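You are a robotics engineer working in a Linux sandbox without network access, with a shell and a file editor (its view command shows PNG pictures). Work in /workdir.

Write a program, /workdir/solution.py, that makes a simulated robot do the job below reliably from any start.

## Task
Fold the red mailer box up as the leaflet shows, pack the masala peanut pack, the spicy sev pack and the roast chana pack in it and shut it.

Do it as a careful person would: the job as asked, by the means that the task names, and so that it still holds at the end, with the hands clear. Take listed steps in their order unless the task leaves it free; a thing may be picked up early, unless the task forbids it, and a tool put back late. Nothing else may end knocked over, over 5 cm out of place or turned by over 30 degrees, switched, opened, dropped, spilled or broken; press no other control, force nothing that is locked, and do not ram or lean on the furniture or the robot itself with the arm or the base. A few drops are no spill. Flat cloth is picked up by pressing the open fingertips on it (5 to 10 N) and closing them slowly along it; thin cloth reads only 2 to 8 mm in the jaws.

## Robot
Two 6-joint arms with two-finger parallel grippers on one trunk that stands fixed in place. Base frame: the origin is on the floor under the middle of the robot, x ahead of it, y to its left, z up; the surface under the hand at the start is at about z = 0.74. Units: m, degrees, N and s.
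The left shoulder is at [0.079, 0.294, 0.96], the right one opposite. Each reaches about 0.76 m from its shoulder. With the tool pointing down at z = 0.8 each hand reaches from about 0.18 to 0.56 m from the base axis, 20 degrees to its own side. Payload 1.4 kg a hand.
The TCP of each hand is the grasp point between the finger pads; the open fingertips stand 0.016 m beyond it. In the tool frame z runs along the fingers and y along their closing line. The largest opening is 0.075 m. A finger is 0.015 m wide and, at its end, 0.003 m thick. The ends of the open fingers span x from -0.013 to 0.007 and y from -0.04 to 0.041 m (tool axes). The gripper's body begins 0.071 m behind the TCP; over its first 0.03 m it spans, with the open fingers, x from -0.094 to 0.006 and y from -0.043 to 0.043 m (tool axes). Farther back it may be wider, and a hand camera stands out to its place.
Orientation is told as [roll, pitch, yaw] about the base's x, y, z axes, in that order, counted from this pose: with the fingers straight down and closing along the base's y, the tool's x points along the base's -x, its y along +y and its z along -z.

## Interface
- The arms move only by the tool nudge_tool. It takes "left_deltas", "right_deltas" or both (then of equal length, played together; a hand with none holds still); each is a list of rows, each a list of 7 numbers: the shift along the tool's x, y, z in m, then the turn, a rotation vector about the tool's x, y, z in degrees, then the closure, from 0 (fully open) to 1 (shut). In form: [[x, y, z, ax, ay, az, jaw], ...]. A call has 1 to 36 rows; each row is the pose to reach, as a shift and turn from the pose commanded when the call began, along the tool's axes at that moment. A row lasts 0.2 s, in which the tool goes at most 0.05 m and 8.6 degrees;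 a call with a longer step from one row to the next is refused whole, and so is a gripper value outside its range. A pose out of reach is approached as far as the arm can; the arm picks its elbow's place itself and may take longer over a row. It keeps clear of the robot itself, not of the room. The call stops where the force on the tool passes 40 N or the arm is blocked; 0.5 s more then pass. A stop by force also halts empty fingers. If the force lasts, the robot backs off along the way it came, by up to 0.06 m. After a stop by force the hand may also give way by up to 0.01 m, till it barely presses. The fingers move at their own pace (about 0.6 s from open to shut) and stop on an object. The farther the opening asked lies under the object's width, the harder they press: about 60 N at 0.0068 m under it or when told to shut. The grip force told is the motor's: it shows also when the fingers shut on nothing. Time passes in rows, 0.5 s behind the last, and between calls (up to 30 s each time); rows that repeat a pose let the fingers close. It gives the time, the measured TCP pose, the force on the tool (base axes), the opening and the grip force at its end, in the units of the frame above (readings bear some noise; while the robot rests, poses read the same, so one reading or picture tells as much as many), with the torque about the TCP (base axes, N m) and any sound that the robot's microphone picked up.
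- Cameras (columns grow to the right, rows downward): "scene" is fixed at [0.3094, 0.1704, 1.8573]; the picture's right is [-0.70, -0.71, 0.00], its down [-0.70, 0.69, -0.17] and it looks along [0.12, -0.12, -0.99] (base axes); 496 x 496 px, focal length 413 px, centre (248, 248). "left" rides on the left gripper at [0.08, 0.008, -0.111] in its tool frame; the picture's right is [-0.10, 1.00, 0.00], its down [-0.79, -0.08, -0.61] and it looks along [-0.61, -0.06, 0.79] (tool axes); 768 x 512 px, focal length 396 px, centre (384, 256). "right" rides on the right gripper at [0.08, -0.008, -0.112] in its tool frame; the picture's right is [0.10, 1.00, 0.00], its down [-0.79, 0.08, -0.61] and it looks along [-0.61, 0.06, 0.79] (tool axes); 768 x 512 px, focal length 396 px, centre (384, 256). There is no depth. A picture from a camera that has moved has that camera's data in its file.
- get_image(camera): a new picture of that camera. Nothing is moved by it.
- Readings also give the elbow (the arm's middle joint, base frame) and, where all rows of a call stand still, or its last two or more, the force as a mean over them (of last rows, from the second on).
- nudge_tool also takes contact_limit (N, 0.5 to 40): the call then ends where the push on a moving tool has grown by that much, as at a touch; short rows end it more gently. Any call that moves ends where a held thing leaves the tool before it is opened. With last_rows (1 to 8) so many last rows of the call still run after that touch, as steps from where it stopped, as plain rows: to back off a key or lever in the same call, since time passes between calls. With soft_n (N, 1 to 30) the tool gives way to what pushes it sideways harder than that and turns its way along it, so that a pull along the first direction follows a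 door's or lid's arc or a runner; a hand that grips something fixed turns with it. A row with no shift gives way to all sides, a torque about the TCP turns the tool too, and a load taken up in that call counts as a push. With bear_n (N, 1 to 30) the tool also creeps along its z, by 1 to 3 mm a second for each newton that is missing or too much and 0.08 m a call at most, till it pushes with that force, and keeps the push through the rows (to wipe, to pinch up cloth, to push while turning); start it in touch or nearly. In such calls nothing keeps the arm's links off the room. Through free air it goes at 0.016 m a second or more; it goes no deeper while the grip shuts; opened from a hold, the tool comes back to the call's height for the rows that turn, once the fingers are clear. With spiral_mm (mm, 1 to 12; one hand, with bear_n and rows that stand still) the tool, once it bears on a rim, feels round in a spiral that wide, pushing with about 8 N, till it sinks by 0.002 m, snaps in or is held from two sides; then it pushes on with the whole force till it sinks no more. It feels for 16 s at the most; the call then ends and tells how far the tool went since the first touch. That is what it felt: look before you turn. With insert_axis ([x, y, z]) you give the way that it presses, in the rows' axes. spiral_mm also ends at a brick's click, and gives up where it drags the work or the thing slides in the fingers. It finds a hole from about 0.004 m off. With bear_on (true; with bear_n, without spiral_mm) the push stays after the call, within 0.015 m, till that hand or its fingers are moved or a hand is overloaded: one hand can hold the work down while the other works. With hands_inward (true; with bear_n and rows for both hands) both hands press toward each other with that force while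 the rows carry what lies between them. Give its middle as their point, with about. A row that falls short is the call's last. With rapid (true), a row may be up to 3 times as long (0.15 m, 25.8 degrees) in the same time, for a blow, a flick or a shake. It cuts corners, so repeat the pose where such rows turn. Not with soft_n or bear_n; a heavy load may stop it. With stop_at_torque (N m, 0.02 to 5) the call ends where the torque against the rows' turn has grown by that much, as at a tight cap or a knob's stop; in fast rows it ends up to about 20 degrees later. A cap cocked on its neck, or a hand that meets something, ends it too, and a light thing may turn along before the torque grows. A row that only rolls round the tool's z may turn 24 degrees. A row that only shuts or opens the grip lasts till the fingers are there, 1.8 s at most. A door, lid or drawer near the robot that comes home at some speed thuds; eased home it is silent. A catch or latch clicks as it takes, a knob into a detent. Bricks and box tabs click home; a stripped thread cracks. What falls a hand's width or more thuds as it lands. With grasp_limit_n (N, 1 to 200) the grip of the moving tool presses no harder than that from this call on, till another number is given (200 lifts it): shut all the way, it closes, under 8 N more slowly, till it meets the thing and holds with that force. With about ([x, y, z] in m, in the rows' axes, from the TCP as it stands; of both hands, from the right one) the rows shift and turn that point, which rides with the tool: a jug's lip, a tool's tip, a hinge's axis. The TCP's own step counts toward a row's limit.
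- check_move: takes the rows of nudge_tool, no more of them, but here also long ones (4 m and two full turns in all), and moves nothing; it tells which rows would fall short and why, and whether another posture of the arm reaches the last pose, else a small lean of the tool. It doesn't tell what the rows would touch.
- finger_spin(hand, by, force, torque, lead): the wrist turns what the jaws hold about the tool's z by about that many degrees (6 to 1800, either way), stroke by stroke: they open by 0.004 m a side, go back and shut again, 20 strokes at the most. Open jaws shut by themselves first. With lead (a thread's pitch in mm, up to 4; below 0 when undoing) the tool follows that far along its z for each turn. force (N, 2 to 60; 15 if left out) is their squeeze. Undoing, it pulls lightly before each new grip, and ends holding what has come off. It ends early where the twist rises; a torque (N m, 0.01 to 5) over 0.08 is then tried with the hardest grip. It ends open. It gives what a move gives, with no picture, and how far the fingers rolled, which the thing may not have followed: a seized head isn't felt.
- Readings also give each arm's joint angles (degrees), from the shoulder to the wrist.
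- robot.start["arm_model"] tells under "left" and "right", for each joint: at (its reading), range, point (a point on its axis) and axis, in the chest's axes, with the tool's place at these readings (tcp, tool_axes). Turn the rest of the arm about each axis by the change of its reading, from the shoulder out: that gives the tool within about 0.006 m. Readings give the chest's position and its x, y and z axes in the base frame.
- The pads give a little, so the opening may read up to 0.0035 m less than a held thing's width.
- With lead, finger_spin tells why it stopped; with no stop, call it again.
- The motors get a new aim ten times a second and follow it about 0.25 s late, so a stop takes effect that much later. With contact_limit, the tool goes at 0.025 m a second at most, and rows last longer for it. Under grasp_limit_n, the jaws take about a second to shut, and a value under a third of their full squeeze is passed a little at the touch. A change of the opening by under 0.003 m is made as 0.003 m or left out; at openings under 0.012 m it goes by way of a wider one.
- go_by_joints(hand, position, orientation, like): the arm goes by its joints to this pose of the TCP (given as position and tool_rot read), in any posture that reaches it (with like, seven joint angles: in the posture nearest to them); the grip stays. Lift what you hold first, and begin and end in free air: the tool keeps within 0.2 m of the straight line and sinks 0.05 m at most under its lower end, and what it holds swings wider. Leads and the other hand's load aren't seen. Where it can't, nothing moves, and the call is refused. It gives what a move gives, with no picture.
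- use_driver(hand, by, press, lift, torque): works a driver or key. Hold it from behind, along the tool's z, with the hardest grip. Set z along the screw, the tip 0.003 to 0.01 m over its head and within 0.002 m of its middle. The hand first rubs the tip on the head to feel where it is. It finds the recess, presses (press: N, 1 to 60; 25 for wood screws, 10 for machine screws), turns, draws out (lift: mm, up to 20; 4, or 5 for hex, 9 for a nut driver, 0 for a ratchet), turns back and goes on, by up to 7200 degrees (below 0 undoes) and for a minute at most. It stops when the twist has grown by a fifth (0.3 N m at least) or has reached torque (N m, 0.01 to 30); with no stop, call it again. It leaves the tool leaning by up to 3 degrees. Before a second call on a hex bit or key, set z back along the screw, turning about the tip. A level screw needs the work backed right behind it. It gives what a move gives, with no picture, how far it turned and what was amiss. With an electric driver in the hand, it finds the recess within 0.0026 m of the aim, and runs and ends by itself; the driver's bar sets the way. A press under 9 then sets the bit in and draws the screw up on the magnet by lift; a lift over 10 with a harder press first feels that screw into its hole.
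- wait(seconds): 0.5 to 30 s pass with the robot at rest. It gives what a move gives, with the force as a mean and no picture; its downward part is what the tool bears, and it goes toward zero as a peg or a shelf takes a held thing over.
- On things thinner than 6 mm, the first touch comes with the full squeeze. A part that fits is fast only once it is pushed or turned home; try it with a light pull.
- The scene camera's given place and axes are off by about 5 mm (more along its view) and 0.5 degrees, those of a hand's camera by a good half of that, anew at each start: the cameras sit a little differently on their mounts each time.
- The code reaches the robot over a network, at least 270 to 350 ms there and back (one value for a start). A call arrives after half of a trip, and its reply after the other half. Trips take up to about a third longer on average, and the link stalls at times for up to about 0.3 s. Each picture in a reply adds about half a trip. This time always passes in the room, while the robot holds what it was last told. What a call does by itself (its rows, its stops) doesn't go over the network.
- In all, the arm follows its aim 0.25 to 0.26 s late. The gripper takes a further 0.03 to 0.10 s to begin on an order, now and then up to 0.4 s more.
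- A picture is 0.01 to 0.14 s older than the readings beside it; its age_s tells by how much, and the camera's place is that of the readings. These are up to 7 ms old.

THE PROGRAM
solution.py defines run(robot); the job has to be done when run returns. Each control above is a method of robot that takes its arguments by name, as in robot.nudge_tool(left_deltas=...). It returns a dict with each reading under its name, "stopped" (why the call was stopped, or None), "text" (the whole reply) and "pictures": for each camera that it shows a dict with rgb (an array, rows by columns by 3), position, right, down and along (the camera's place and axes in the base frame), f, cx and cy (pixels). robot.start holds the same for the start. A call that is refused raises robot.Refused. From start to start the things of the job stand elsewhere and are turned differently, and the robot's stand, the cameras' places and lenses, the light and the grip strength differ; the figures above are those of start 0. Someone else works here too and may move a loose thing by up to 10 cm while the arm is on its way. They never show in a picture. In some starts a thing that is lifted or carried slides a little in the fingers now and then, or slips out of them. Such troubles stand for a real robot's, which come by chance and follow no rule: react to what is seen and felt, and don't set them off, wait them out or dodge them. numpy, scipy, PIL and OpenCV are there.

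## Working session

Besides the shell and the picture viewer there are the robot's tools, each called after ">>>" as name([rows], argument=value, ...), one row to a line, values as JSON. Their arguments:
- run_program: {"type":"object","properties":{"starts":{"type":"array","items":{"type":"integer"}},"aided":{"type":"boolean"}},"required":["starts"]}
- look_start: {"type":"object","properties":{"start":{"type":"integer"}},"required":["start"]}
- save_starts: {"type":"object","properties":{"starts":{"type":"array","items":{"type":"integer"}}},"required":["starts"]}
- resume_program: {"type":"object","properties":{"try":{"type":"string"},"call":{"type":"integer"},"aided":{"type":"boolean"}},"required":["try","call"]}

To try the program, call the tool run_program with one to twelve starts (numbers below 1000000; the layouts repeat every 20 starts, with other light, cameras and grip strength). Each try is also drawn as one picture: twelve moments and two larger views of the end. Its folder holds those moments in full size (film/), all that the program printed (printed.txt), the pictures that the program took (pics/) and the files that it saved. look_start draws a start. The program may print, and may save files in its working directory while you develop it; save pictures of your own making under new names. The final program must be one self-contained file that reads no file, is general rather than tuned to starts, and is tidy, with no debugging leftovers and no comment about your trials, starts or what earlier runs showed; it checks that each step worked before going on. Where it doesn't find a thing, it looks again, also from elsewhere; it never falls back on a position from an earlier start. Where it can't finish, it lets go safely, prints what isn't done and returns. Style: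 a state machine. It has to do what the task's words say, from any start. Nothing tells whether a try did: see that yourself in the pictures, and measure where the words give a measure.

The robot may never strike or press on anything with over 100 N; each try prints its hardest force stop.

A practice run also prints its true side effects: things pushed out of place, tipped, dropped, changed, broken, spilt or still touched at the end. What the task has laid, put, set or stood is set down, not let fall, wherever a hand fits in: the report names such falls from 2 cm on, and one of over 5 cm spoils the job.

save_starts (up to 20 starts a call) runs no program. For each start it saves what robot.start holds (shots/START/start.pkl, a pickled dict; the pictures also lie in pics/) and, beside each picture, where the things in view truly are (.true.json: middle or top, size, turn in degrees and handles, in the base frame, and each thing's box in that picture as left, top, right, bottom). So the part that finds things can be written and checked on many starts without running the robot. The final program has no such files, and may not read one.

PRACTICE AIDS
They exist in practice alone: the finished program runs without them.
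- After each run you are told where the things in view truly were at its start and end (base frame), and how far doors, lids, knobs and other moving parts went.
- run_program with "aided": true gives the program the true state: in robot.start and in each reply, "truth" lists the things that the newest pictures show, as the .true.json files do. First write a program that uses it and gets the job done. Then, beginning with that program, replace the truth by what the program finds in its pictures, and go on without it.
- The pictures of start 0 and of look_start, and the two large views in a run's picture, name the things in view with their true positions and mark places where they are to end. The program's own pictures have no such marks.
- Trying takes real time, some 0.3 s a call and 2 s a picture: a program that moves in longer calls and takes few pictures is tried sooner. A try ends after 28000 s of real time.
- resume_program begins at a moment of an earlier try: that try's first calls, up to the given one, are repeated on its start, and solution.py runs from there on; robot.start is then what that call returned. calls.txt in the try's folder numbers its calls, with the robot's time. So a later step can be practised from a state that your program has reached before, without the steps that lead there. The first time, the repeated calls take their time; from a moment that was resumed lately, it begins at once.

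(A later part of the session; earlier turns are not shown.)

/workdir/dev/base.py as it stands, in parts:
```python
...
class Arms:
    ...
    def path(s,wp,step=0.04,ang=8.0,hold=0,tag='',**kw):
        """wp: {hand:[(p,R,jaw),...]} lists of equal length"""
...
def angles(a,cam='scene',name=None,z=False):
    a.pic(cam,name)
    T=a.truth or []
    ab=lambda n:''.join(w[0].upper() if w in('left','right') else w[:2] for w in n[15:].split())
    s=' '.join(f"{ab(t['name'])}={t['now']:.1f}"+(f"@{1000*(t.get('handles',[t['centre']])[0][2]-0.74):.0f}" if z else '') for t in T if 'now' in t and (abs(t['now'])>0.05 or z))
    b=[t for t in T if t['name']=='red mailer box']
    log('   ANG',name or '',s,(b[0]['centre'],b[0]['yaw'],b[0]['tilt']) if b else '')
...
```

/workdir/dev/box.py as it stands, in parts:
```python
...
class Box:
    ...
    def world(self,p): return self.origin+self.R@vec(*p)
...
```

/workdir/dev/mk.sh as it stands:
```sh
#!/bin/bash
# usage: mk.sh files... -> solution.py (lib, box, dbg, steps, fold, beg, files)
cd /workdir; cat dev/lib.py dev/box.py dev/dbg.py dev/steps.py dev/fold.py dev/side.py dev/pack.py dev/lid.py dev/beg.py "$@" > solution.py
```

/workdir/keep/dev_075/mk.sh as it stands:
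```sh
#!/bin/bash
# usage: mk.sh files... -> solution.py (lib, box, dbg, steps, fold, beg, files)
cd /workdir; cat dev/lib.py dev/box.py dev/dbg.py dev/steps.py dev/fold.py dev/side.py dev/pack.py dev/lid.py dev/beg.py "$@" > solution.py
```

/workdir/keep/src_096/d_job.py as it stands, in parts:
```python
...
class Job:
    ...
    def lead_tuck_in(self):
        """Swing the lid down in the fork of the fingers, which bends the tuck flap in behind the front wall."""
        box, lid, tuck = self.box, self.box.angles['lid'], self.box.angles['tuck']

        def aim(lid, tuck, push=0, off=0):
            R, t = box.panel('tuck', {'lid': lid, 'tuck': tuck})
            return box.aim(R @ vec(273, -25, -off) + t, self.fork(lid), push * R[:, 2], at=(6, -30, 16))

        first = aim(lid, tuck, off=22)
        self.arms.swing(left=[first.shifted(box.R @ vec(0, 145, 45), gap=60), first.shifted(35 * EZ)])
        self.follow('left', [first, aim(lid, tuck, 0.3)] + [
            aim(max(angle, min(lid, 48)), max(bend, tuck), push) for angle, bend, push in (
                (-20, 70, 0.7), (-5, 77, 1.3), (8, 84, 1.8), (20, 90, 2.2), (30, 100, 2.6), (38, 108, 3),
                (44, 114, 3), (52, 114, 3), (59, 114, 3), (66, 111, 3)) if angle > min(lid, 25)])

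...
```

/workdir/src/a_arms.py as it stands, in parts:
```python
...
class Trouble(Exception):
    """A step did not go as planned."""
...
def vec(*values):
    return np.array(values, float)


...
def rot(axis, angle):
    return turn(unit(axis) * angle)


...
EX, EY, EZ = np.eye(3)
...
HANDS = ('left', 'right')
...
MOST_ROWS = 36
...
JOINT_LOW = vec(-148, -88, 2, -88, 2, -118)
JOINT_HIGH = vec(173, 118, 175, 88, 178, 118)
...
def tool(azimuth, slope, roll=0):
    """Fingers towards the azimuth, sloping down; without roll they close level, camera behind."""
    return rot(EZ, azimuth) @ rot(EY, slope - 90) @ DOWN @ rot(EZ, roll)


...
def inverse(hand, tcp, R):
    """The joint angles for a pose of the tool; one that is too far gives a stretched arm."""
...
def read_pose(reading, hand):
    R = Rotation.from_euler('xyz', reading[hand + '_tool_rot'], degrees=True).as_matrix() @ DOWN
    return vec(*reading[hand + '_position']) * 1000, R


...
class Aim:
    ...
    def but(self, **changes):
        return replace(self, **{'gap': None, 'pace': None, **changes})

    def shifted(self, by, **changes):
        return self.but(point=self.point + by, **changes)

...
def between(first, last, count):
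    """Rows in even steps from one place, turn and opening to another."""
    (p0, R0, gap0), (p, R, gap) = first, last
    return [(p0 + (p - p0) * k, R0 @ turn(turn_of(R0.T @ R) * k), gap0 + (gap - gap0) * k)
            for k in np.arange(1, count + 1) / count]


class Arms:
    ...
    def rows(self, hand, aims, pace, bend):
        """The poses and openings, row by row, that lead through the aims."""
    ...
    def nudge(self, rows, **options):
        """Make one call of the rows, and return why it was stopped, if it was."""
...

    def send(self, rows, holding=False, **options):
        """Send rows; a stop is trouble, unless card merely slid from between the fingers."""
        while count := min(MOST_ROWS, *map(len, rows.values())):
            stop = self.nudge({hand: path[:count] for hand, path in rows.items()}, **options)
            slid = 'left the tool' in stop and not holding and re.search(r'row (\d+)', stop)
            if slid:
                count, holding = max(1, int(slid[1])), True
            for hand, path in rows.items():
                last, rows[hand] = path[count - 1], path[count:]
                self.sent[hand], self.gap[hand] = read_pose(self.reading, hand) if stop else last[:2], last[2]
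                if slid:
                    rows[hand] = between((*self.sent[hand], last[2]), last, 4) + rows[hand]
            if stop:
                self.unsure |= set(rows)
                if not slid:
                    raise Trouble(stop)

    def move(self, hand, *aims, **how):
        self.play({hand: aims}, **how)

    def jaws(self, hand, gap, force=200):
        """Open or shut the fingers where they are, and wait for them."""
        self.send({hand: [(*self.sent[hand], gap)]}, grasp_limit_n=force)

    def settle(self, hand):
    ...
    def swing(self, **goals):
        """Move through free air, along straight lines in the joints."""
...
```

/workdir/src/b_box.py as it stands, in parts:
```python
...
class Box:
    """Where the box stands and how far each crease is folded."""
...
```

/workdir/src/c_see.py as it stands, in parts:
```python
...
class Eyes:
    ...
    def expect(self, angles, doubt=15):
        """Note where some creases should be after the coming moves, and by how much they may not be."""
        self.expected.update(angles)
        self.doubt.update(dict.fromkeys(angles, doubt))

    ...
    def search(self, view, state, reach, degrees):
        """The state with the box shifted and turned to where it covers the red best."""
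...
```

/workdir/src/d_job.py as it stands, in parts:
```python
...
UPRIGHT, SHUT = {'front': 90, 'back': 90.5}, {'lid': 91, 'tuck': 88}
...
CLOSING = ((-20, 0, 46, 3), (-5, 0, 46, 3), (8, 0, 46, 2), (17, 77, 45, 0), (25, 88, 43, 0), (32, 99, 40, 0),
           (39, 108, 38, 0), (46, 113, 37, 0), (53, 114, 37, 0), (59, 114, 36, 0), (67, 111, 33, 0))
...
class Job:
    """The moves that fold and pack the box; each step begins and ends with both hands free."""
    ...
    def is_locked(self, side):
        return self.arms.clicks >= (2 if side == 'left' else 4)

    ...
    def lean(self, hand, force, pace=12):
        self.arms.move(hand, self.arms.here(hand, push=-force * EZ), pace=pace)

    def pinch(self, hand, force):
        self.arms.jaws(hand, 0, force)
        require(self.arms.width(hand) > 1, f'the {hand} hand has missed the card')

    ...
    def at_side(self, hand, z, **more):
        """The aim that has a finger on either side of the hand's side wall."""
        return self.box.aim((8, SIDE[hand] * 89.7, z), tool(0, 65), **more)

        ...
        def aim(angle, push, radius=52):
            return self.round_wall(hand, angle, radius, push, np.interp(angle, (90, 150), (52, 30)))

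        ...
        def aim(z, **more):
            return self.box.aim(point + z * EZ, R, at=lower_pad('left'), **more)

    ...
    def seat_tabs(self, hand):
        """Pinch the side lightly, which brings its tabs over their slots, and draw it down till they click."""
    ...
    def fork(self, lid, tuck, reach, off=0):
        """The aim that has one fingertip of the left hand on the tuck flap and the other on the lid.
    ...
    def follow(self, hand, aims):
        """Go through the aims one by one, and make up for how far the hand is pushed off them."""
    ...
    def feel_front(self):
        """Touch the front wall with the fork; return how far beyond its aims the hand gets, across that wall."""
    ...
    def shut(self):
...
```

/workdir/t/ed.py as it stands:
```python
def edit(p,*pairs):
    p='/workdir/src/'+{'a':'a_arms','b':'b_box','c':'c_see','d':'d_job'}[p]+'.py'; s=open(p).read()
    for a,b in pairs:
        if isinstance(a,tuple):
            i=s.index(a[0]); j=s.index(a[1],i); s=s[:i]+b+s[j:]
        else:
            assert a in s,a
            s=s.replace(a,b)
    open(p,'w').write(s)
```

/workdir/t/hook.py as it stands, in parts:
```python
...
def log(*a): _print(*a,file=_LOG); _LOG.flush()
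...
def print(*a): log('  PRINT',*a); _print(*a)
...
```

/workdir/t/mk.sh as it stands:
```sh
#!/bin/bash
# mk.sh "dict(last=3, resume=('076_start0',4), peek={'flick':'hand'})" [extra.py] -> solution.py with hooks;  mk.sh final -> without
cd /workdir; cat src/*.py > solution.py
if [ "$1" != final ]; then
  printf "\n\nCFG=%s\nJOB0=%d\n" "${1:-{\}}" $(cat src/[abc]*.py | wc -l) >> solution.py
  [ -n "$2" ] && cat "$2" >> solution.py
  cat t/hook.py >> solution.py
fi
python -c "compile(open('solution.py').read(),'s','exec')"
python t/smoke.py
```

```bash
cd /workdir
python - <<'E'
import sys; sys.path.insert(0,'t')
from ed import edit
edit('d',(('    def seat_tabs(self, hand):','    def close_side'),'''    def seat_tabs(self, hand):
        """Pinch the side lightly, which brings its tabs over their slots, and slide down it till they click."""
        for squeeze in (5, 3, 7, 5):
            if self.is_locked(hand):
                break
            self.arms.move(hand, self.at_side(hand, 32, gap=18), pace=20)
            self.pinch(hand, squeeze)
            for force in (8, 14, 20):
                if not self.is_locked(hand):
                    self.lean(hand, force, 8)
            self.lean(hand, 0, 15)
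            self.arms.jaws(hand, 18)
        self.arms.jaws(hand, 30 if self.is_locked(hand) else 55)
        self.arms.move(hand, self.at_side(hand, 30), self.at_side(hand, 110))

'''))
E
sed -n 524,530p src/d_job.py; sed -n 60,108p src/d_job.py; sed -n 760,856p src/d_job.py
```

```text
            self.arms.jaws(hand, 18)
        self.arms.jaws(hand, 30 if self.is_locked(hand) else 55)
        self.arms.move(hand, self.at_side(hand, 30), self.at_side(hand, 110))

    def close_side(self, hand):
        """Fold the ears in, roll the side over them and seat it."""
        if hand == 'left':
        raise Trouble('a pack lies out of reach')
    return min(choices, key=lambda choice: choice[0])[1]


def closed_side(side):
    return {f'{side} {part}': angle
            for part, angle in (('outer', 90), ('top', 86), ('inner', 94), ('front ear', 90), ('back ear', 90))}


def require(condition, complaint):
    if not condition:
        raise Trouble(complaint)


class Job:
    """The moves that fold and pack the box; each step begins and ends with both hands free."""

    def __init__(self, robot):
        self.arms, self.box = Arms(robot), Box(0, 0, 0)
        self.eyes = Eyes(robot, self.arms, self.box)
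        self.found, self.pressed, self.packed, self.squeezes, self.repeats = False, set(), set(), Counter(), 0

    # ---- what has been seen and heard

    def is_at(self, pose, within):
        return np.linalg.norm((self.box.pose - pose) * (1, 1, 1.5)) < within

    def is_folded(self, **least):
        return all(self.box.angles[name] > angle for name, angle in least.items())

    def is_closed(self, side):
        outer, top, inner = (self.box.angles[f'{side} {part}'] for part in ('outer', 'top', 'inner'))
        return self.is_locked(side) or (outer > 80 and top + inner > 165)

    def is_locked(self, side):
        return self.arms.clicks >= (2 if side == 'left' else 4)

    def is_square(self, side):
        """Whether a wing will pass inside its side; one that has been squeezed again and again may do with less."""
        least = 78 if self.is_folded(tuck=30) else 91 - 2.5 * self.squeezes[side]
        return self.box.angles[f'{side} wing'] > least

    def is_tuck_in(self):
        return self.is_folded(lid=65, tuck=72)

    def is_shut(self):
        return self.is_tuck_in() and self.is_folded(lid=86)

    # ---- small moves

    # ---- shutting

    def hold_side(self):
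        """Hold the box down with one fingertip on its right side, out of the way of the lid and its wing."""
        def aim(y, z):
            return self.box.aim((15, -y, z), rot(EX, 35) @ tool(0, 75), at=(0, 8, 16), gap=16)

        self.over_side('right', aim)
        edge = self.touch_top('right', aim, (97, 94, 91, 88, 85))
        self.arms.move('right', aim(edge, 80), pace=20)
        self.touch_top('right', aim, [edge - 4])
        self.lean('right', 10)
        self.lean('right', 22)
        require(self.box.local(self.arms.where('right'))[2] > 54, 'the finger has slid off the right side')

    def leave_side(self):
        here, out = self.arms.here('right'), self.box.R @ vec(0, -1, 1.2)
        self.arms.move('right', here, here.shifted(10 * out), here.shifted(70 * out), pace=20)

    def fork(self, lid, tuck, reach, off=0):
        """The aim that has one fingertip of the left hand on the tuck flap and the other on the lid.

        They push with what the two creases take. reach is the first one's distance from the corner.
        """
        (R, t), (S, u) = (self.box.panel(name, {'lid': lid, 'tuck': tuck}) for name in ('tuck', 'lid'))
        short = np.interp(tuck, (70, 114), (20, 29))
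        front = R @ vec(230.7 + reach, -25, 0) + t
        span = S @ vec(230.7 - short, -25, 0) + u - front
        gap, tilt = np.linalg.norm(span), min(-heading(span[::2]), np.interp(lid, (-32, -8), (0, 36)))
        on_tuck = (not off) * 3 * max(tuck - 60, 0) / reach
        on_lid = (lid > -15) * max(0, 130 - on_tuck * (reach + 109 * cosd(tuck))) / (109 - short)
        return self.box.aim(front - off * R[:, 2], rot(EY, tilt) @ tool(-90, np.interp(lid, (0, 50), (40, 55))),
                            on_tuck * R[:, 2] + on_lid * S[:, 2], at=(5, -gap / 2, 16), gap=gap)

    def follow(self, hand, aims):
        """Go through the aims one by one, and make up for how far the hand is pushed off them."""
        extra = np.zeros(3)
        for aim in aims:
            for _ in range(3):
                self.arms.move(hand, aim.shifted(extra, gap=aim.gap), pace=12)
                lag = aim.point - self.arms.where(hand)
                extra = np.clip(extra + 0.7 * lag, -18, 18)
                if np.linalg.norm(lag) < 5:
                    break

    def feel_front(self):
        """Touch the front wall with the fork; return how far beyond its aims the hand gets, across that wall."""
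        arms, box, fork = self.arms, self.box, self.fork(59, 114, 36)

        def aim(x, y, z, push=0):
            return fork.but(point=box.world((x, y, z)), push=box.R @ (push * EX), gap=fork.gap)

        self.hover('left', aim(-78, 80, 130))
        arms.move('left', aim(-75, -25, 100), aim(-75, -25, 56), pace=25)
        arms.move('left', aim(-HALF_X, -25, 56, 3), pace=5, rest=1)
        beyond = -HALF_X - CARD / 2 - box.local(arms.where('left'))[0]
        arms.move('left', aim(-75, -25, 56), aim(-75, -25, 100), aim(-78, 80, 130), pace=25)
        require(abs(beyond) < 15, 'the front wall is not where it is seen')
        return box.R @ EX * beyond

    def lead_tuck_in(self):
        """Swing the lid down in the fork of the fingers, which bends the tuck flap in behind the front wall."""
        beyond, lid, tuck = self.feel_front(), self.box.angles['lid'], self.box.angles['tuck']
        self.eyes.expect(SHUT, 12)
        aims = [self.fork(lid, tuck, 46, off=22), self.fork(lid, tuck, 46, off=3)]
        self.arms.swing(left=[aims[0].shifted(self.box.R @ vec(*by), gap=aims[0].gap)
                              for by in ((-110, 150, 60), (0, 110, 55), (0, 0, 35))])
        for angle, bend, reach, off in CLOSING:
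            if angle > min(lid, 15):
                aim = self.fork(angle, max(bend, tuck), reach, off)
                aims.append(aim.shifted(-beyond * np.interp(angle, (-10, 40), (0, 1)), gap=aim.gap))
        self.follow('left', aims)

    def shut(self):
        arms, box = self.arms, self.box

        def on_top(lid, push, gap=OPEN):
            R, t = box.panel('lid', {'lid': lid})
            return box.aim(R @ vec(197, -25, -1) + t, rot(EY, -12) @ tool(-90, 55), push * R[:, 2],
                           at=(0, gap / 2, 16), gap=gap)

        self.hold_side()
        if self.is_tuck_in():
            self.eyes.expect(SHUT, 12)
            arms.swing(left=[on_top(70, 0).shifted(60 * EZ, gap=OPEN)])
        else:
            self.lead_tuck_in()
        arms.move('left', on_top(72, 3, 60), on_top(80, 4), on_top(88, 6), pace=8)
        arms.move('left', on_top(90, 12), pace=8, rest=2)
        arms.move('left', on_top(88, 0), on_top(70, 0), on_top(70, 0).shifted(60 * EZ, pace=30), pace=8)
        self.leave_side()
        arms.swing(**{hand: [gaze(box.origin + 45 * EZ, -SIDE[hand] * 75, 45, 0, 340)] for hand in HANDS})
        self.eyes.look('scene', *HANDS)


# ------------------------------------------------------------------------------- state machine
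```

```bash
cd /workdir; awk '/== 15/{n++} n==1' runs/104_start24/log.txt | cut -c1-190 | sed -E 's/Lo90 |Ro90 |Lbe90 |Rbe90 |Lfe90 |Rfe90 |front90 |back90 //g' | head -90
```

```text
== 15 shut the lid #460 t863 real1289
s #461 hover:123/over_side:553 r at[ 15 -91 107] e[ 0 -1  2] w16
L #463 confirm:119/hover:124 sr 0.94 [416  69  26] d[-12.1  -2.1  -0.2] Rt86(81)
m #464 touch_top:546/hold_side:766 r at[ 15 -95  66] e[ 0  2 10] w17
m #465 hold_side:767/shut:839 r at[ 12 -96  73] e[-3  1 -7] w16
m #466 touch_top:546/hold_side:768 r at[ 14 -92  66] e[-1  1 10] w17
m #467 lean:142/hold_side:769 r at[ 14 -94  63] e[ 0 -2 -3] w17
m #468 lean:142/hold_side:770 r at[ 12 -95  58] e[-1 -1 -5] w17
s #469 hover:123/feel_front:810 l at[-77  82 131] e[1 2 1] w38
L #471 confirm:119/hover:124 sl 0.87 [417  69  26] d[-11.   -2.3   0.3] Rt86(81)
m #472 feel_front:811/lead_tuck_in:820 l at[-75 -25  58] e[0 0 2] w38
m #473 feel_front:812/lead_tuck_in:820 l at[-54 -23  58] e[2 2 2] w38
m #474 feel_front:814/lead_tuck_in:820 l at[-79  78 131] e[-1 -2  1] w38
s #475 lead_tuck_in:823/shut:844 l at[115 -24 243] e[-3  1  1] w59
m #476 follow:797/lead_tuck_in:829 l at[117 -25 209] e[-1  0  2] w59
  SEE #477 follow:797/lead_tuck_in:829 [428.  71.  26.   0.] Rt81 Ri99 tuck62 Rw91 lid-36 front91 Lw90
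m #478 follow:797/lead_tuck_in:829 l at[104 -25 197] e[2 1 0] w59
  SEE #479 follow:797/lead_tuck_in:829 [428.  71.  26.   0.] Rt81 tuck63 Ri99 Rw91 lid-35 front91 Lw90
m #480 follow:797/lead_tuck_in:829 l at[ 65 -28 208] e[ 2 -2  3] w59
  SEE #481 follow:797/lead_tuck_in:829 [428.  71.  26.   0.] Rt81 tuck64 Ri99 Rw91 lid-21 front91 Lw90
m #482 follow:797/lead_tuck_in:829 l at[ 23 -29 212] e[-3 -5 11] w59
  SEE #483 follow:797/lead_tuck_in:829 [428.  71.  26.   0.] tuck64 Rt81 Ri99 Rw91 lid-10 back91 Lw90 front91
m #484 follow:797/lead_tuck_in:829 l at[ 25 -26 209] e[-4 -6 14] w59
  SEE #485 follow:797/lead_tuck_in:829 [428.  71.  26.   0.] tuck64 Rt81 Ri99 Rw91 lid-10 back91 Lw90 front91
m #486 follow:797/lead_tuck_in:829 l at[ 27 -26 209] e[-5 -6 18] w59
  SEE #487 follow:797/lead_tuck_in:829 [428.  71.  26.   0.] tuck64 Rt81 Ri99 Rw91 lid-10 back91 Lw90 front91
m #488 follow:797/lead_tuck_in:829 l at[  8 -27 209] e[ 5 -8 33] w59
  SEE #489 follow:797/lead_tuck_in:829 [428.  71.  26.   0.] tuck57 Rt81 Ri99 Rw91 lid-2 back91 Lw90 front91 Lt83
m #490 follow:797/lead_tuck_in:829 l at[ -3 -27 208] e[ 1 -9 34] w59
  SEE #491 follow:797/lead_tuck_in:829 [428.  71.  26.   0.] tuck50 Rt81 Ri99 Rw91 lid4 back91 Lw90 front91 Lt83
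m #492 follow:797/lead_tuck_in:829 l at[ -3 -26 208] e[ -1 -10  34] w59
  SEE #493 follow:797/lead_tuck_in:829 [428.  71.  26.   0.] tuck50 Rt81 Ri99 Rw91 lid4 back91 Lw90 front91 Lt83
m #494 follow:797/lead_tuck_in:829 l at[-30 -27 189] e[-10 -12  38] w58
  SEE #495 follow:797/lead_tuck_in:829 [428.  71.  26.   0.] Rt81 tuck52 Rw91 Ri99 lid18 Lw90 front91 Lt83
m #496 follow:797/lead_tuck_in:829 l at[-27 -27 189] e[-13 -13  38] w58
  SEE #497 follow:797/lead_tuck_in:829 [428.  71.  26.   0.] Rt81 tuck53 Rw91 Ri99 lid18 back89 Lw90 front91 Lt83
m #498 follow:797/lead_tuck_in:829 l at[-20 -27 190] e[-11 -14  39] w58
  SEE #499 follow:797/lead_tuck_in:829 [428.  71.  26.   0.] Rt81 tuck57 Rw91 Ri99 lid15 back89 Lw90 front91 Lt83
  ! 500 follow:797/lead_tuck_in:829 {'stopped': 'stopped in row 2 (left hand): the held thing left the tool; the commanded pose is now the measured one', 'stopped in row 2 (left hand)': 'the
m #501 follow:797/lead_tuck_in:829 l at[-17 -13 133] e[ 1 -1  2] w53
  SEE #502 follow:797/lead_tuck_in:829 [444.  87.  26.   0.] Rt81 Rw91 tuck78 Ri99 lid45 Lw90 front91 Lt83 back90
m #503 follow:797/lead_tuck_in:829 l at[-23 -14 133] e[ 3  6 -9] w53
  SEE #504 follow:797/lead_tuck_in:829 [444.  87.  26.   0.] Rt81 tuck77 Rw91 Ri99 lid44 Lw90 front91 Lt83 back91
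m #505 follow:797/lead_tuck_in:829 l at[-26 -20 142] e[  5   8 -11] w53
  SEE #506 follow:797/lead_tuck_in:829 [444.  87.  26.   0.] tuck77 Rt81 Rw91 Ri99 lid35 Lw90 front91 back91 Lt83
m #507 follow:797/lead_tuck_in:829 l at[-27 -21 131] e[  8  10 -11] w46
  SEE #508 follow:797/lead_tuck_in:829 [444.  87.  26.   0.] Rt81 tuck80 Rw91 Ri99 lid41 front91 Lw90 back91 Lt83
m #509 follow:797/lead_tuck_in:829 l at[-29 -22 130] e[  8  12 -14] w46
  SEE #510 follow:797/lead_tuck_in:829 [444.  87.  26.   0.] Rt81 tuck81 Rw91 Ri99 lid42 front91 Lw90 back91 Lt83
m #511 follow:797/lead_tuck_in:829 l at[-29 -22 118] e[ 10  14 -14] w42
  SEE #512 follow:797/lead_tuck_in:829 [445.  87.  26.   0.] Rt81 tuck84 Rw91 Ri99 lid48 front91 Lw90 back91 Lt83
m #513 follow:797/lead_tuck_in:829 l at[-28 -23 113] e[15 15 -8] w39
  SEE #514 follow:797/lead_tuck_in:829 [447.  87.  26.   0.] Rt81 tuck87 Rw91 Ri99 lid50 front91 Lw90 back91 Lt83
m #515 follow:797/lead_tuck_in:829 l at[-32 -24 109] e[15 15 -8] w39
  SEE #516 follow:797/lead_tuck_in:829 [447.  87.  26.   0.] Rt81 tuck87 Rw91 Ri99 lid52 front91 Lw90 Lt83 back91
m #517 follow:797/lead_tuck_in:829 l at[-36 -24  98] e[16 14 -6] w39
  SEE #518 follow:797/lead_tuck_in:829 [447.  87.  27.   0.] Rt81 tuck85 Rw91 Ri99 lid58 front91 Lw90 Lt83 back91
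m #519 follow:797/lead_tuck_in:829 l at[-37 -24  89] e[18 13 -4] w39
  SEE #520 follow:797/lead_tuck_in:829 [448.  87.  27.   0.] Rt81 tuck85 Rw91 Ri99 lid62 front91 Lw90 Lt83 back91
m #521 follow:797/lead_tuck_in:829 l at[-39 -25  79] e[21 12 -1] w39
  SEE #522 follow:797/lead_tuck_in:829 [449.  87.  27.   0.] Rt81 tuck82 Rw91 Ri99 lid67 front91 Lw90 Lt83 back91
m #523 follow:797/lead_tuck_in:829 l at[-40 -25  78] e[23 11  0] w39
  SEE #524 follow:797/lead_tuck_in:829 [449.  87.  27.   0.] Rt81 tuck80 Rw91 Ri99 lid68 front91 Lw90 Lt83 back91
m #525 shut:845 l at[-15 -18  73] e[4 7 2] w75
  SEE #526 shut:845 [445.  89.  26.   0.] Rt81 tuck47 Rw91 front91 Ri99 lid86 Lw90 Lt83 Li96
m #527 shut:846 l at[-16 -16  69] e[4 9 1] w75
  SEE #528 shut:846 [445.  89.  26.   0.] Rt81 tuck39 Rw91 front91 Ri99 lid87 Lw90 Lt83 Li96
m #529 shut:847 l at[ -9 -20 147] e[ 6  5 -7] w75
  SEE #530 shut:847 [447.  87.  26.   0.] Rt81 tuck49 Rw91 Ri99 lid53 front91 back91 Lw90 Lt83
m #531 leave_side:775/shut:848 r at[  34 -168  238] e[20 -6 89] w16
s #533 shut:849 l at[ 1 -1 42] e[ 1 -1 -3] w75
s #533 shut:849 r at[ 40   9 168] e[ 40   9 123] w75
L #536 shut:850 slr 0.43 0.46 0.57 0.14 0.50 0.62 0.47 0.44 0.27 0.58 0.11 0.10 0.13 0.10 0.36 0.40 0.20 0.12 0.06 [436  91  17] d[-14.1 -15.9   1. ] lid54 tuck63 Rt86(81)
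s #537 park:111/inspect:114 l at[ 58 344 208] e[ 0 -3  3] w75
s #537 park:111/inspect:114 r at[-177 -267  232] e[14 -5 27] w75
L #540 inspect:116 slr 0.82 [437 100  16] d[-12.9  -6.9  -0.4] Rt86(81)
```

```bash
cd /workdir; sed -n 1,24p src/d_job.py; cat > /tmp/q.py <<'E'
import numpy as np
exec(''.join(open('/workdir/src/'+n).read() for n in ('a_arms.py','b_box.py','c_see.py','d_job.py')))
np.set_printoptions(precision=0,suppress=True,linewidth=200)
for pose in ((418,70,24),(435,60,24),(395,80,24),(418,70,40)):
  b=Box(*pose); print(pose)
  for (x,z) in ((104,197),(85,203),(65,203),(55,190),(35,188),(15,185)):
    out=[]
    for slope in (40,32):
      for tilt in (0,20,36,45,55):
        a=b.aim((x,-25,z),rot(EY,tilt)@tool(-90,slope),at=(5,-29,16)); q=inverse('left',a.tcp,a.R)
        out.append('%3.0f/%3.0f'%(q[2],min((q-JOINT_LOW).min(),(JOINT_HIGH-q).min())))
      out.append('|')
    print('  ',(x,z),' '.join(out))
E
python /tmp/q.py; for r in 25 26 28 27 39; do echo "-- $r"; awk '/== 15/{n++} n==1' runs/104_start$r/log.txt | grep -E "^m.*follow|SEE.*follow" | head -14 | sed -E 's/^m #[0-9]+ [^ ]+ l //; s/.*(tuck[0-9-]+).*(lid[0-9-]+).*/ \1 \2;/; s/.*(lid[0-9-]+).*(tuck[0-9-]+).*/ \2 \1;/' | tr -d '\n' | sed -E 's/ +/ /g; s/ w[0-9]+//g'; echo; done
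```

```text
# ------------------------------------------------------------------------------- ways to stand

OTHER = {'left': 'right', 'right': 'left'}
HOME = {'left': Aim((390, 440, 945), tool(-62, 62), gap=OPEN), 'right': Aim((330, -215, 945), tool(62, 60), gap=OPEN)}

# Where the box is put so that the arms reach what they fold: x, y and yaw.
TURNING_PLACE = vec(390, 190)
WALL_POSE = vec(410, 114, 93)
SIDE_POSE = {'left': vec(400, 190, 12), 'right': vec(375, 190, -3)}
FLAP_POSE = {'left': vec(412, 70, 28), 'right': vec(415, 140, -20)}

# Views of the flat blank from which an arm's errors show best: azimuth, slope, roll and distance.
SURVEY = {'left': ((-80, 55, -20, 370), (-100, 95, 20, 310), (-10, 90, 0, 310), (100, 110, 10, 320)),
          'right': ((90, 55, 0, 390), (60, 50, -90, 340), (50, 70, -20, 320), (110, 35, 90, 370))}
PLACES_IN_BOX = dict(zip(TINTS, (33, -33, 0)))
UPRIGHT, SHUT = {'front': 90, 'back': 90.5}, {'lid': 91, 'tuck': 88}

# The way of the lid down: its angle, that of the tuck flap, and how far along and off the flap the finger is.
# The flap is bent only once the lid's crease resists enough for the lid not to run ahead.
CLOSING = ((-20, 0, 46, 3), (-5, 0, 46, 3), (8, 0, 46, 2), (17, 77, 45, 0), (25, 88, 43, 0), (32, 99, 40, 0),
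           (39, 108, 38, 0), (46, 113, 37, 0), (53, 114, 37, 0), (59, 114, 36, 0), (67, 111, 33, 0))

(418, 70, 24)
   (104, 197)  78/ 50  53/ 31  14/  2  14/ -4  14/-12 |  88/ 44  70/ 33  53/ 25  42/ 21  14/  4 |
   (85, 203)  82/ 51  61/ 35  36/ 14  14/ -3  14/-11 |  93/ 45  77/ 34  63/ 25  55/ 21  44/ 16 |
   (65, 203)  88/ 52  70/ 39  52/ 23  38/ 11  14/ -9 |  98/ 46  84/ 34  72/ 26  66/ 21  59/ 16 |
   (55, 190)  93/ 52  76/ 40  60/ 30  49/ 19  32/  3 | 102/ 46  89/ 35  78/ 26  72/ 21  66/ 16 |
   (35, 188)  98/ 54  83/ 40  70/ 31  62/ 25  51/ 16 | 107/ 48  95/ 36  86/ 27  81/ 22  76/ 16 |
   (15, 185) 103/ 55  89/ 41  78/ 31  72/ 25  64/ 20 | 112/ 49 101/ 37  93/ 27  89/ 22  85/ 17 |
(435, 60, 24)
   (104, 197)  70/ 51  40/ 26  14/  4  14/ -2  14/-10 |  82/ 44  62/ 34  42/ 25  20/ 15  14/  7 |
   (85, 203)  76/ 51  51/ 32  14/  4  14/ -1  14/ -9 |  87/ 45  69/ 34  54/ 26  44/ 21  29/ 16 |
   (65, 203)  82/ 52  61/ 38  39/ 19  14/  1  14/ -6 |  92/ 46  77/ 35  65/ 26  58/ 21  50/ 16 |
   (55, 190)  87/ 53  68/ 40  50/ 26  35/ 14  14/ -4 |  97/ 47  83/ 35  71/ 26  65/ 22  58/ 16 |
   (35, 188)  93/ 54  76/ 41  62/ 31  52/ 25  38/ 12 | 102/ 48  89/ 36  80/ 27  75/ 22  70/ 17 |
   (15, 185)  98/ 55  83/ 41  71/ 31  64/ 26  55/ 20 | 107/ 50  96/ 37  87/ 28  83/ 23  79/ 17 |
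(395, 80, 24)
   (104, 197)  86/ 50  65/ 35  42/ 14  14/ -6  14/-15 |  95/ 43  79/ 33  65/ 25  56/ 20  45/ 16 |
   (85, 203)  90/ 51  72/ 39  54/ 21  40/  8  14/-13 | 100/ 44  85/ 33  73/ 25  66/ 21  58/ 16 |
   (65, 203)  96/ 52  79/ 39  64/ 28  55/ 17  41/  3 | 105/ 45  91/ 34  81/ 26  76/ 21  69/ 16 |
   (55, 190) 100/ 52  85/ 39  71/ 30  63/ 24  52/ 11 | 109/ 46  96/ 34  87/ 26  81/ 21  76/ 16 |
   (35, 188) 105/ 53  91/ 40  79/ 30  72/ 25  64/ 20 | 114/ 47 102/ 35  94/ 26  89/ 22  85/ 16 |
   (15, 185) 110/ 55  97/ 41  87/ 31  81/ 25  74/ 20 | 118/ 49 108/ 36 100/ 27  96/ 22  93/ 17 |
(418, 70, 40)
   (104, 197)  95/ 59  83/ 44  74/ 33  69/ 27  64/ 21 | 105/ 55  96/ 41  90/ 31  87/ 26  85/ 20 |
   (85, 203)  98/ 61  87/ 45  79/ 34  75/ 28  72/ 21 | 108/ 56 100/ 42  94/ 32  92/ 27  91/ 21 |
   (65, 203) 102/ 62  92/ 47  86/ 35  82/ 28  80/ 22 | 112/ 58 104/ 44 100/ 33  98/ 28  98/ 22 |
   (55, 190) 105/ 63  96/ 47  90/ 35  87/ 29  85/ 22 | 115/ 59 108/ 45 104/ 34 102/ 28 101/ 22 |
   (35, 188) 109/ 65 101/ 49  96/ 36  93/ 30  92/ 23 | 118/ 57 112/ 46 108/ 35 107/ 30 107/ 24 |
   (15, 185) 112/ 63 105/ 50 101/ 38  99/ 31  98/ 24 | 121/ 54 116/ 48 113/ 37 112/ 31 112/ 25 |
-- 25
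at[116 -25 210] e[-2 0 5] tuck67 lid-38;at[116 -25 206] e[-3 0 4] tuck67 lid-38;at[105 -24 190] e[ 1 1 -2] tuck69 lid-37;at[102 -25 192] e[ 2 1 -4] tuck68 lid-36;at[ 62 -25 208] e[2 1 2] tuck69 lid-22;at[ 22 -28 210] e[-1 -2 11] tuck69 lid-10;at[ 22 -25 199] e[-4 -1 7] tuck72 lid-8;
-- 26
at[123 -24 206] e[1 1 1] tuck63 lid-38;at[106 -26 193] e[ 3 0 -3] tuck64 lid-37;at[ 64 -26 208] e[ 3 -1 1] tuck64 lid-21;at[ 24 -28 213] e[-1 -3 10] tuck65 lid-10;at[ 22 -25 203] e[-5 -3 7] tuck71 lid-9;at[ 23 -23 201] e[-8 -1 5] tuck72 lid-9;at[ 0 -24 188] e[-4 -1 2] tuck73 lid4;
-- 28
at[122 -26 206] e[ 0 -1 0] tuck63 lid-36;at[106 -24 195] e[ 2 1 -2] tuck63 lid-36;at[ 65 -26 209] e[3 0 2] tuck63 lid-21;at[ 24 -27 213] e[-1 -2 10] tuck66 lid-11;at[ 24 -25 203] e[-4 -2 7] tuck70 lid-9;at[ -2 -23 187] e[-3 0 2] tuck70 lid7;at[ -3 -23 187] e[-4 1 -2] tuck69 lid7;
-- 27
at[126 -25 205] e[0 0 2] tuck64 lid-40;at[110 -24 192] e[ 0 0 -2] tuck64 lid-40;at[ 67 -25 207] e[4 0 1] tuck64 lid-24;at[ 24 -27 211] e[-1 -2 8] tuck66 lid-13;at[ 24 -27 208] e[-3 -3 11] tuck66 lid-12;at[ 26 -26 208] e[-3 -4 15] tuck65 lid-12;at[ 5 -30 208] e[ 5 -9 29] tuck58 lid-2;
-- 39
at[123 -25 206] e[0 0 2] tuck64 lid-38;at[107 -24 191] e[ 1 1 -4] tuck64 lid-38;at[106 -24 191] e[ 0 2 -8] tuck64 lid-38;at[107 -25 196] e[ 1 1 -6] tuck64 lid-38;at[ 64 -26 211] e[2 0 0] tuck64 lid-25;at[ 64 -27 209] e[ 3 -1 2] tuck66 lid-25;at[ 24 -27 211] e[ 0 -3 9] tuck67 lid-15;
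```

```bash
cd /workdir; grep -h "left the tool" runs/10[34]_*/log.txt | sed -E 's/\{.*//' | awk '{print $3}' | sed -E 's/:[0-9]+//g' | sort | uniq -c; grep -m1 -h "left the tool" runs/104_start24/log.txt; grep -h -E "force on the tool passed|blocked" runs/10[34]_*/printed.txt | cut -c1-420 | head -4
```

```text
      1 back_off
      4 follow/lead_tuck_in
      1 hold_side/shut
  ! 500 follow:797/lead_tuck_in:829 {'stopped': 'stopped in row 2 (left hand): the held thing left the tool; the commanded pose is now the measured one', 'stopped in row 2 (left hand)': 'the held thing left the tool; the commanded pose is now the measured one'}
Trouble while trying to fold the back wall: stopped in row 4 (right hand): the force on the tool passed its limit at 40 N (the readings are from after the stop); the commanded pose is now the measured one
Trouble while trying to fold the back wall: stopped in row 6 (right hand): the arm was blocked (forearm on something outside); the commanded pose is now the measured one
Trouble while trying to prop the lid up: stopped in row 4 (right hand): the force on the tool passed its limit at 40 N (the readings are from after the stop); the commanded pose is now the measured one
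```

```bash
cd /workdir
python - <<'E'
import sys; sys.path.insert(0,'t')
from ed import edit
edit('a',(('    def send(self, rows','    def move(self'),'''    def send(self, rows, holding=False, **options):
        """Send rows; a stop is trouble, unless card merely slid from between the fingers."""
        while count := min(MOST_ROWS, *map(len, rows.values())):
            stop = self.nudge({hand: path[:count] for hand, path in rows.items()}, **options)
            slid = 'left the tool' in stop and not holding and re.search(r'row (\\d+)', stop)
            if slid:
                count, holding = max(1, int(slid[1])), True
            for hand, path in rows.items():
                *self.sent[hand], self.gap[hand] = path[count - 1]
                rows[hand] = path[count:]
            if stop:
                meant, self.sent = self.sent, {hand: read_pose(self.reading, hand) for hand in HANDS}
                self.unsure |= set(HANDS)
                if not slid:
                    raise Trouble(stop)
                for hand in sorted(HANDS, key=rows.__contains__):
                    self.resume(hand, meant[hand])

    def resume(self, hand, pose):
        """A stop takes the push off both hands; give one its command back."""
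        count = 3 + int(np.linalg.norm(pose[0] - self.sent[hand][0]) / 12)
        self.send({hand: between((*self.sent[hand], self.gap[hand]), (*pose, self.gap[hand]), count)}, holding=True)

'''))
edit('d',
('CLOSING = ((-20, 0, 46, 3), (-5, 0, 46, 3), (8, 0, 46, 2),','CLOSING = ((-20, 0, 43, 3), (-5, 0, 43, 3), (8, 0, 44, 2),'),
('short = np.interp(tuck, (70, 114), (20, 29))','short = np.interp(tuck, (70, 114), (23, 29))'),
('np.interp(lid, (-32, -8), (0, 36)))','np.interp(lid, (-38, -20), (18, 50)))'),
('np.interp(lid, (0, 50), (40, 55))),','np.interp(lid, (0, 45), (33, 55))),'),
(("        beyond, lid, tuck = self.feel_front()","    def shut(self):"),'''        box, beyond = self.box, self.feel_front()
        lid, tuck = box.angles['lid'], box.angles['tuck']
        steps = [(lid, tuck, 46, 22), (lid, tuck, 46, 3)]
        steps += [(max(angle, lid), max(bend, tuck), *more) for angle, bend, *more in CLOSING if angle > min(lid, 15)]
        aims = [self.fork(*step) for step in steps]
        aims = [aim.shifted(-beyond * np.interp(step[0], (-10, 40), (0, 1)), gap=aim.gap)
                for aim, step in zip(aims, steps)]
        self.eyes.expect(SHUT, 12)
        self.arms.swing(left=[aims[0].but(point=box.world((10, 125, 265)), gap=aims[0].gap),
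                              aims[0].shifted(box.R @ vec(0, 110, 55)), aims[0].shifted(35 * EZ)])
        self.follow('left', aims)

'''))
E
cat t/dryall.sh; cat t/set9.txt; for p in "(418,70,24); LID0=-38" "(435,60,24); LID0=-40" "(395,80,34); LID0=-30" "(430,80,28); LID0=54"; do ALL=1 SET="POSE0=$p; MORE={'tuck':64,'left wing':90}; $(cat t/set9.txt)" python t/dry.py 0 15 15 2>&1 | grep -E "lead|follow|Trou" | cut -c1-150 | head -9; echo; done
```

```text
#!/bin/bash
cd /workdir; (FAST=1 python t/dry.py 0,1,2,3,4,5,6,7,8,9 $@ > /tmp/d1.txt &  FAST=1 python t/dry.py 10,11,12,13,14,15,16,17,18,19 $@ > /tmp/d2.txt; wait)
cat /tmp/d1.txt /tmp/d2.txt | python -c "
import sys,re,collections
B=collections.defaultdict(list)
for l in sys.stdin:
    p=l.split(); m=re.findall(r'(\S+-(?:pack|tray)):(\d+)',l)
    for k,v in m: B[p[1],k].append((int(v),int(p[0])))
    for k in('MARGIN','GAP','CHEST'):
        for v in re.findall(k+r'\(?(-?\d+)',l): B[p[1],k].append((int(v),int(p[0])))
    if 'TROUBLE' in l or p[1]=='shove': print(l.strip())
for k,v in B.items():
    if min(v)[0]<(28 if k[1]=='GAP' else 3 if k[1]=='MARGIN' else 10): print(*k,sorted(v)[:3])
"
JOB.box.place(*POSE0); JOB.found=True; JOB.arms.clicks=4
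JOB.box.angles.update({'front':90,'back':90,'lid':LID0,'right wing':88,**{f'{h} {p}':a for h in HANDS for p,a in (('outer',90),('top',85),('inner',95),('front ear',90),('back ear',90))}},**MORE); JOB.park()
0 follow:800/lead_tuck_in:833/shut:848 l.f31-tuck:0 l.f27-lid:5
0 follow:800/lead_tuck_in:833/shut:848 l.body-tuck:0 l.f62-tuck:0 l.f58-lid:6
0 follow:800/lead_tuck_in:833/shut:848 l.body-tuck:0 l.f74-tuck:0
0 follow:800/lead_tuck_in:833/shut:848 l.f74-tuck:0

0 follow:800/lead_tuck_in:833/shut:848 l.f35-tuck:0
0 follow:800/lead_tuck_in:833/shut:848 l.body-tuck:0 l.f66-tuck:0
0 follow:800/lead_tuck_in:833/shut:848 l.body-tuck:0 l.f74-tuck:0
0 follow:800/lead_tuck_in:833/shut:848 l.f74-tuck:3

0 hover:123/feel_front:813/lead_tuck_in:823/shut:848 l.f7-wingL:7 l.f38-tuck:12 CHEST13
0 feel_front:817/lead_tuck_in:823/shut:848  CHEST13
0 follow:800/lead_tuck_in:833/shut:848 l.f38-lid:0 l.f42-tuck:0 l.body-tuck:0
0 follow:800/lead_tuck_in:833/shut:848 l.body-tuck:0 l.f74-tuck:0

0 hover:123/feel_front:813/lead_tuck_in:823/shut:848 l.f0-tuck:13 l.f3-lid:14
0 feel_front:814/lead_tuck_in:823/shut:848 l.f19-tuck:0
0 feel_front:815/lead_tuck_in:823/shut:848 l.f62-tuck:0 l.f58-lid:1 l.body-tuck:4
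0 feel_front:817/lead_tuck_in:823/shut:848 l.f50-tuck:0
0 follow:800/lead_tuck_in:833/shut:848 l.f23-tuck:0
0 follow:800/lead_tuck_in:833/shut:848 l.f27-tuck:0
0 follow:800/lead_tuck_in:833/shut:848 l.f35-tuck:0
0 follow:800/lead_tuck_in:833/shut:848 l.f38-tuck:0
0 follow:800/lead_tuck_in:833/shut:848 l.f27-lid:0 l.f46-tuck:0
```

```bash
cd /workdir; python - <<'E'
import sys; sys.path.insert(0,'t')
from ed import edit
edit('d',
("""        box, beyond = self.box, self.feel_front()
        lid, tuck = box.angles['lid'], box.angles['tuck']
""","""        box, lid, tuck = self.box, self.box.angles['lid'], self.box.angles['tuck']
        if lid < 15:
            self.beyond = self.feel_front()
"""),
("aim.shifted(-beyond * np.interp(step[0]","aim.shifted(-self.beyond * np.interp(step[0]"),
("""        self.found, self.pressed, self.packed, self.squeezes, self.repeats = False, set(), set(), Counter(), 0
""","""        self.found, self.pressed, self.packed, self.squeezes, self.repeats = False, set(), set(), Counter(), 0
        self.beyond = np.zeros(3)
"""))
E
t/mk.sh "dict(tries=2,resume=('104_start24',15),peek={'follow':'scene','shut':'scene'})"
```

```text
Trouble while trying to shut the lid: the box is not to be made out
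smoke ok
```

>>> resume_program(try="104_start24", call=460, aided=true)

```text
start 24: the program ran to its end; ended at 953 s after 64 calls; force stops 0; side effects: none; picture: runs/107_start24/film.png
truly, at the start (base frame, m): red mailer box middle [0.435, 0.221, 0.741], turned -56.0 degrees; masala peanut pack middle [0.404, -0.216, 0.757], turned -70.0 degrees; red mailer box inside top [0.438, 0.223, 0.743], turned -56.0 degrees; spicy sev pack middle [0.474, -0.187, 0.757], turned -67.0 degrees; roast chana pack middle [0.544, -0.157, 0.757], turned -64.0 degrees; red mailer box front wall middle [0.361, 0.171, 0.741], turned to 0.0 degrees (shut 90.0, open 0.0); red mailer box left front ear middle [0.298, 0.267, 0.741], turned to -0.0 degrees (shut 90.0, open 0.0); red mailer box right front ear middle [0.426, 0.077, 0.741], turned to -0.0 degrees (shut 90.0, open 0.0); red mailer box left outer wall middle [0.364, 0.326, 0.741], turned to -0.0 degrees (shut 90.0, open 0.0); red mailer box right outer wall middle [0.505, 0.117, 0.741], turned to -0.0 degrees (shut 90.0, open 0.0); red mailer box left wall top middle [0.344, 0.355, 0.741], turned to 0.0 degrees (shut 90.0, open 0.0); red mailer box right wall top middle [0.525, 0.087, 0.741], turned to 0.0 degrees (shut 90.0, open 0.0); red mailer box back wall middle [0.508, 0.271, 0.741], turned to -0.0 degrees (shut 90.0, open 0.0); red mailer box left inner wall middle [0.324, 0.385, 0.741], turned to 0.0 degrees (shut 90.0, open 0.0); red mailer box right inner wall middle [0.545, 0.058, 0.741], turned to 0.0 degrees (shut 90.0, open 0.0); red mailer box left back ear middle [0.443, 0.365, 0.741], turned to 0.0 degrees (shut 90.0, open 0.0)
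truly, at the end (base frame, m): red mailer box middle [0.428, 0.071, 0.741], turned -64.0 degrees; pack tray middle [0.474, -0.187, 0.747], turned -67.0 degrees; red mailer box right wall top middle [0.468, -0.01, 0.807], turned to 80.6 degrees (shut 90.0, open 0.0); red mailer box right outer wall middle [0.469, -0.013, 0.774], turned to 89.6 degrees (shut 90.0, open 0.0); red mailer box right inner wall middle [0.466, -0.007, 0.776], turned to 98.6 degrees (shut 90.0, open 0.0); red mailer box front wall middle [0.377, 0.046, 0.774], turned to 89.2 degrees (shut 90.0, open 0.0); red mailer box tuck flap middle [0.38, 0.047, 0.773], turned to 88.4 degrees (shut 90.0, open 0.0); red mailer box left wall top middle [0.389, 0.152, 0.807], turned to 83.0 degrees (shut 90.0, open 0.0); red mailer box lid middle [0.429, 0.071, 0.804], turned to 91.2 degrees (shut 90.0, open 0.0); red mailer box left outer wall middle [0.387, 0.155, 0.774], turned to 89.6 degrees (shut 90.0, open 0.0); red mailer box left inner wall middle [0.39, 0.148, 0.775], turned to 96.3 degrees (shut 90.0, open 0.0); red mailer box left lid wing middle [0.393, 0.145, 0.78], turned to 90.0 degrees (shut 90.0, open 0.0); red mailer box back wall middle [0.478, 0.095, 0.774], turned to 91.2 degrees (shut 90.0, open 0.0)
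truly, parts that move: red mailer box front wall turns from 90 (shut) to 0 (open) degrees: 0 at the start, 0 to 149 on the way, 89.2 at the end; red mailer box left front ear turns from 90 (shut) to 0 (open) degrees: -0 at the start, -34.3 to 164.4 on the way, 89.5 at the end; red mailer box right front ear turns from 90 (shut) to 0 (open) degrees: -0 at the start, -34.3 to 160.1 on the way, 89.5 at the end; red mailer box left outer wall turns from 90 (shut) to 0 (open) degrees: -0 at the start, -0 to 90.4 on the way, 89.6 at the end; red mailer box right outer wall turns from 90 (shut) to 0 (open) degrees: -0 at the start, -0 to 90.4 on the way, 89.6 at the end; red mailer box left wall top turns from 90 (shut) to 0 (open) degrees: 0 at the start, 0 to 93.7 on the way, 83 at the end; red mailer box right wall top turns from 90 (shut) to 0 (open) degrees: 0 at the start, 0 to 98.8 on the way, 80.6 at the end; red mailer box back wall turns from 90 (shut) to 0 (open) degrees: -0 at the start, -0 to 159.3 on the way, 91.2 at the end
The box is folded, packed and shut.
```

```bash
cd /workdir; cat > t/fk.sh <<'E'
#!/bin/bash
# fk.sh RUN : the fork's way, one line
awk '/== 15/{n++} n>=1' runs/$1/log.txt | grep -E "^m.*(follow|shut:8[0-9]* l)|SEE|PRINT|^L.*(inspect|shut:)|==|^  !" | sed -E 's/^m #[0-9]+ [^ ]+ l //; s/^ *SEE.*\[([0-9]+)\. +([0-9-]+)\. .*(tuck[0-9-]+).*(lid[0-9-]+).*/ \4 \3 @\1;/; s/^ *SEE.*\[([0-9]+)\. +([0-9-]+)\. .*(lid[0-9-]+).*(tuck[0-9-]+).*/ \3 \4 @\1;/' | cut -c1-140 | tr -d '\n' | sed -E 's/ +/ /g; s/ w[0-9]+//g; s/at\[ ?/[/g'; echo
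E
chmod +x t/fk.sh; t/fk.sh 107_start24
```

```text
== 15 shut the lid #460 t863 real942[118 -25 207] e[-1 0 0] lid-36 tuck62 @428;[104 -24 197] e[ 1 0 -1] lid-36 tuck63 @428;[66 -26 206] e[ 1 -1 1] lid-21 tuck64 @428;[28 -24 204] e[-2 0 3] lid-7 tuck63 @428;[-1 -25 191] e[-2 0 2] lid7 tuck63 @428;[-23 -23 165] e[-5 2 -1] lid20 tuck78 @428;[-29 -23 146] e[-4 3 -4] lid26 tuck92 @428;[-30 -22 130] e[-3 5 -5] lid34 tuck104 @428;[-31 -22 117] e[-3 7 -7] lid41 tuck113 @428;[-32 -22 110] e[ 0 9 -4] lid45 tuck118 @428;[-34 -23 98] e[ 3 10 -3] lid50 tuck121 @428;[-34 -24 90] e[ 8 10 1] lid54 tuck124 @428;[-35 -25 88] e[11 10 1] lid55 tuck124 @428;[-37 -25 88] e[13 10 2] lid55 tuck124 @428;[-38 -26 80] e[18 9 6] lid60 tuck124 @428;[-40 -27 78] e[20 7 8] lid61 tuck126 @428;[-41 -27 78] e[23 6 10] lid62 tuck126 @428;[-19 -22 67] e[ 0 3 -4] lid91 tuck88 @428;[-22 -21 64] e[-2 4 -4] lid91 tuck88 @428;[-15 -25 153] e[-1 0 -1] lid91 tuck88 @428;L #520 shut:856 slr 0.81 0.81 0.83 0.82 [416 67 26] d[-12. -3.7 -0.3] lid89(91) tuck88~12 Rt86(81)L #524 inspect:117 slr 0.83 [414 67 26] d[-14. -4.4 0.2] tuck88~12 Rt86(81) PRINT The box is folded, packed and shut.
```

```bash
cd /workdir
cat > /tmp/x1.py <<'E'

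_lead=Job.lead_tuck_in; _C=CLOSING
def lead(self):
    global CLOSING
    CLOSING=_C if self.repeats else tuple((a,0,46,2) for a,b,r,o in _C)
    _lead(self)
Job.lead_tuck_in=lead
E
t/mk.sh "dict(tries=3,resume=('104_start24',15),peek={'follow':'scene','shut':'scene'})" /tmp/x1.py
```

```text
Trouble while trying to shut the lid: the box is not to be made out
smoke ok
```

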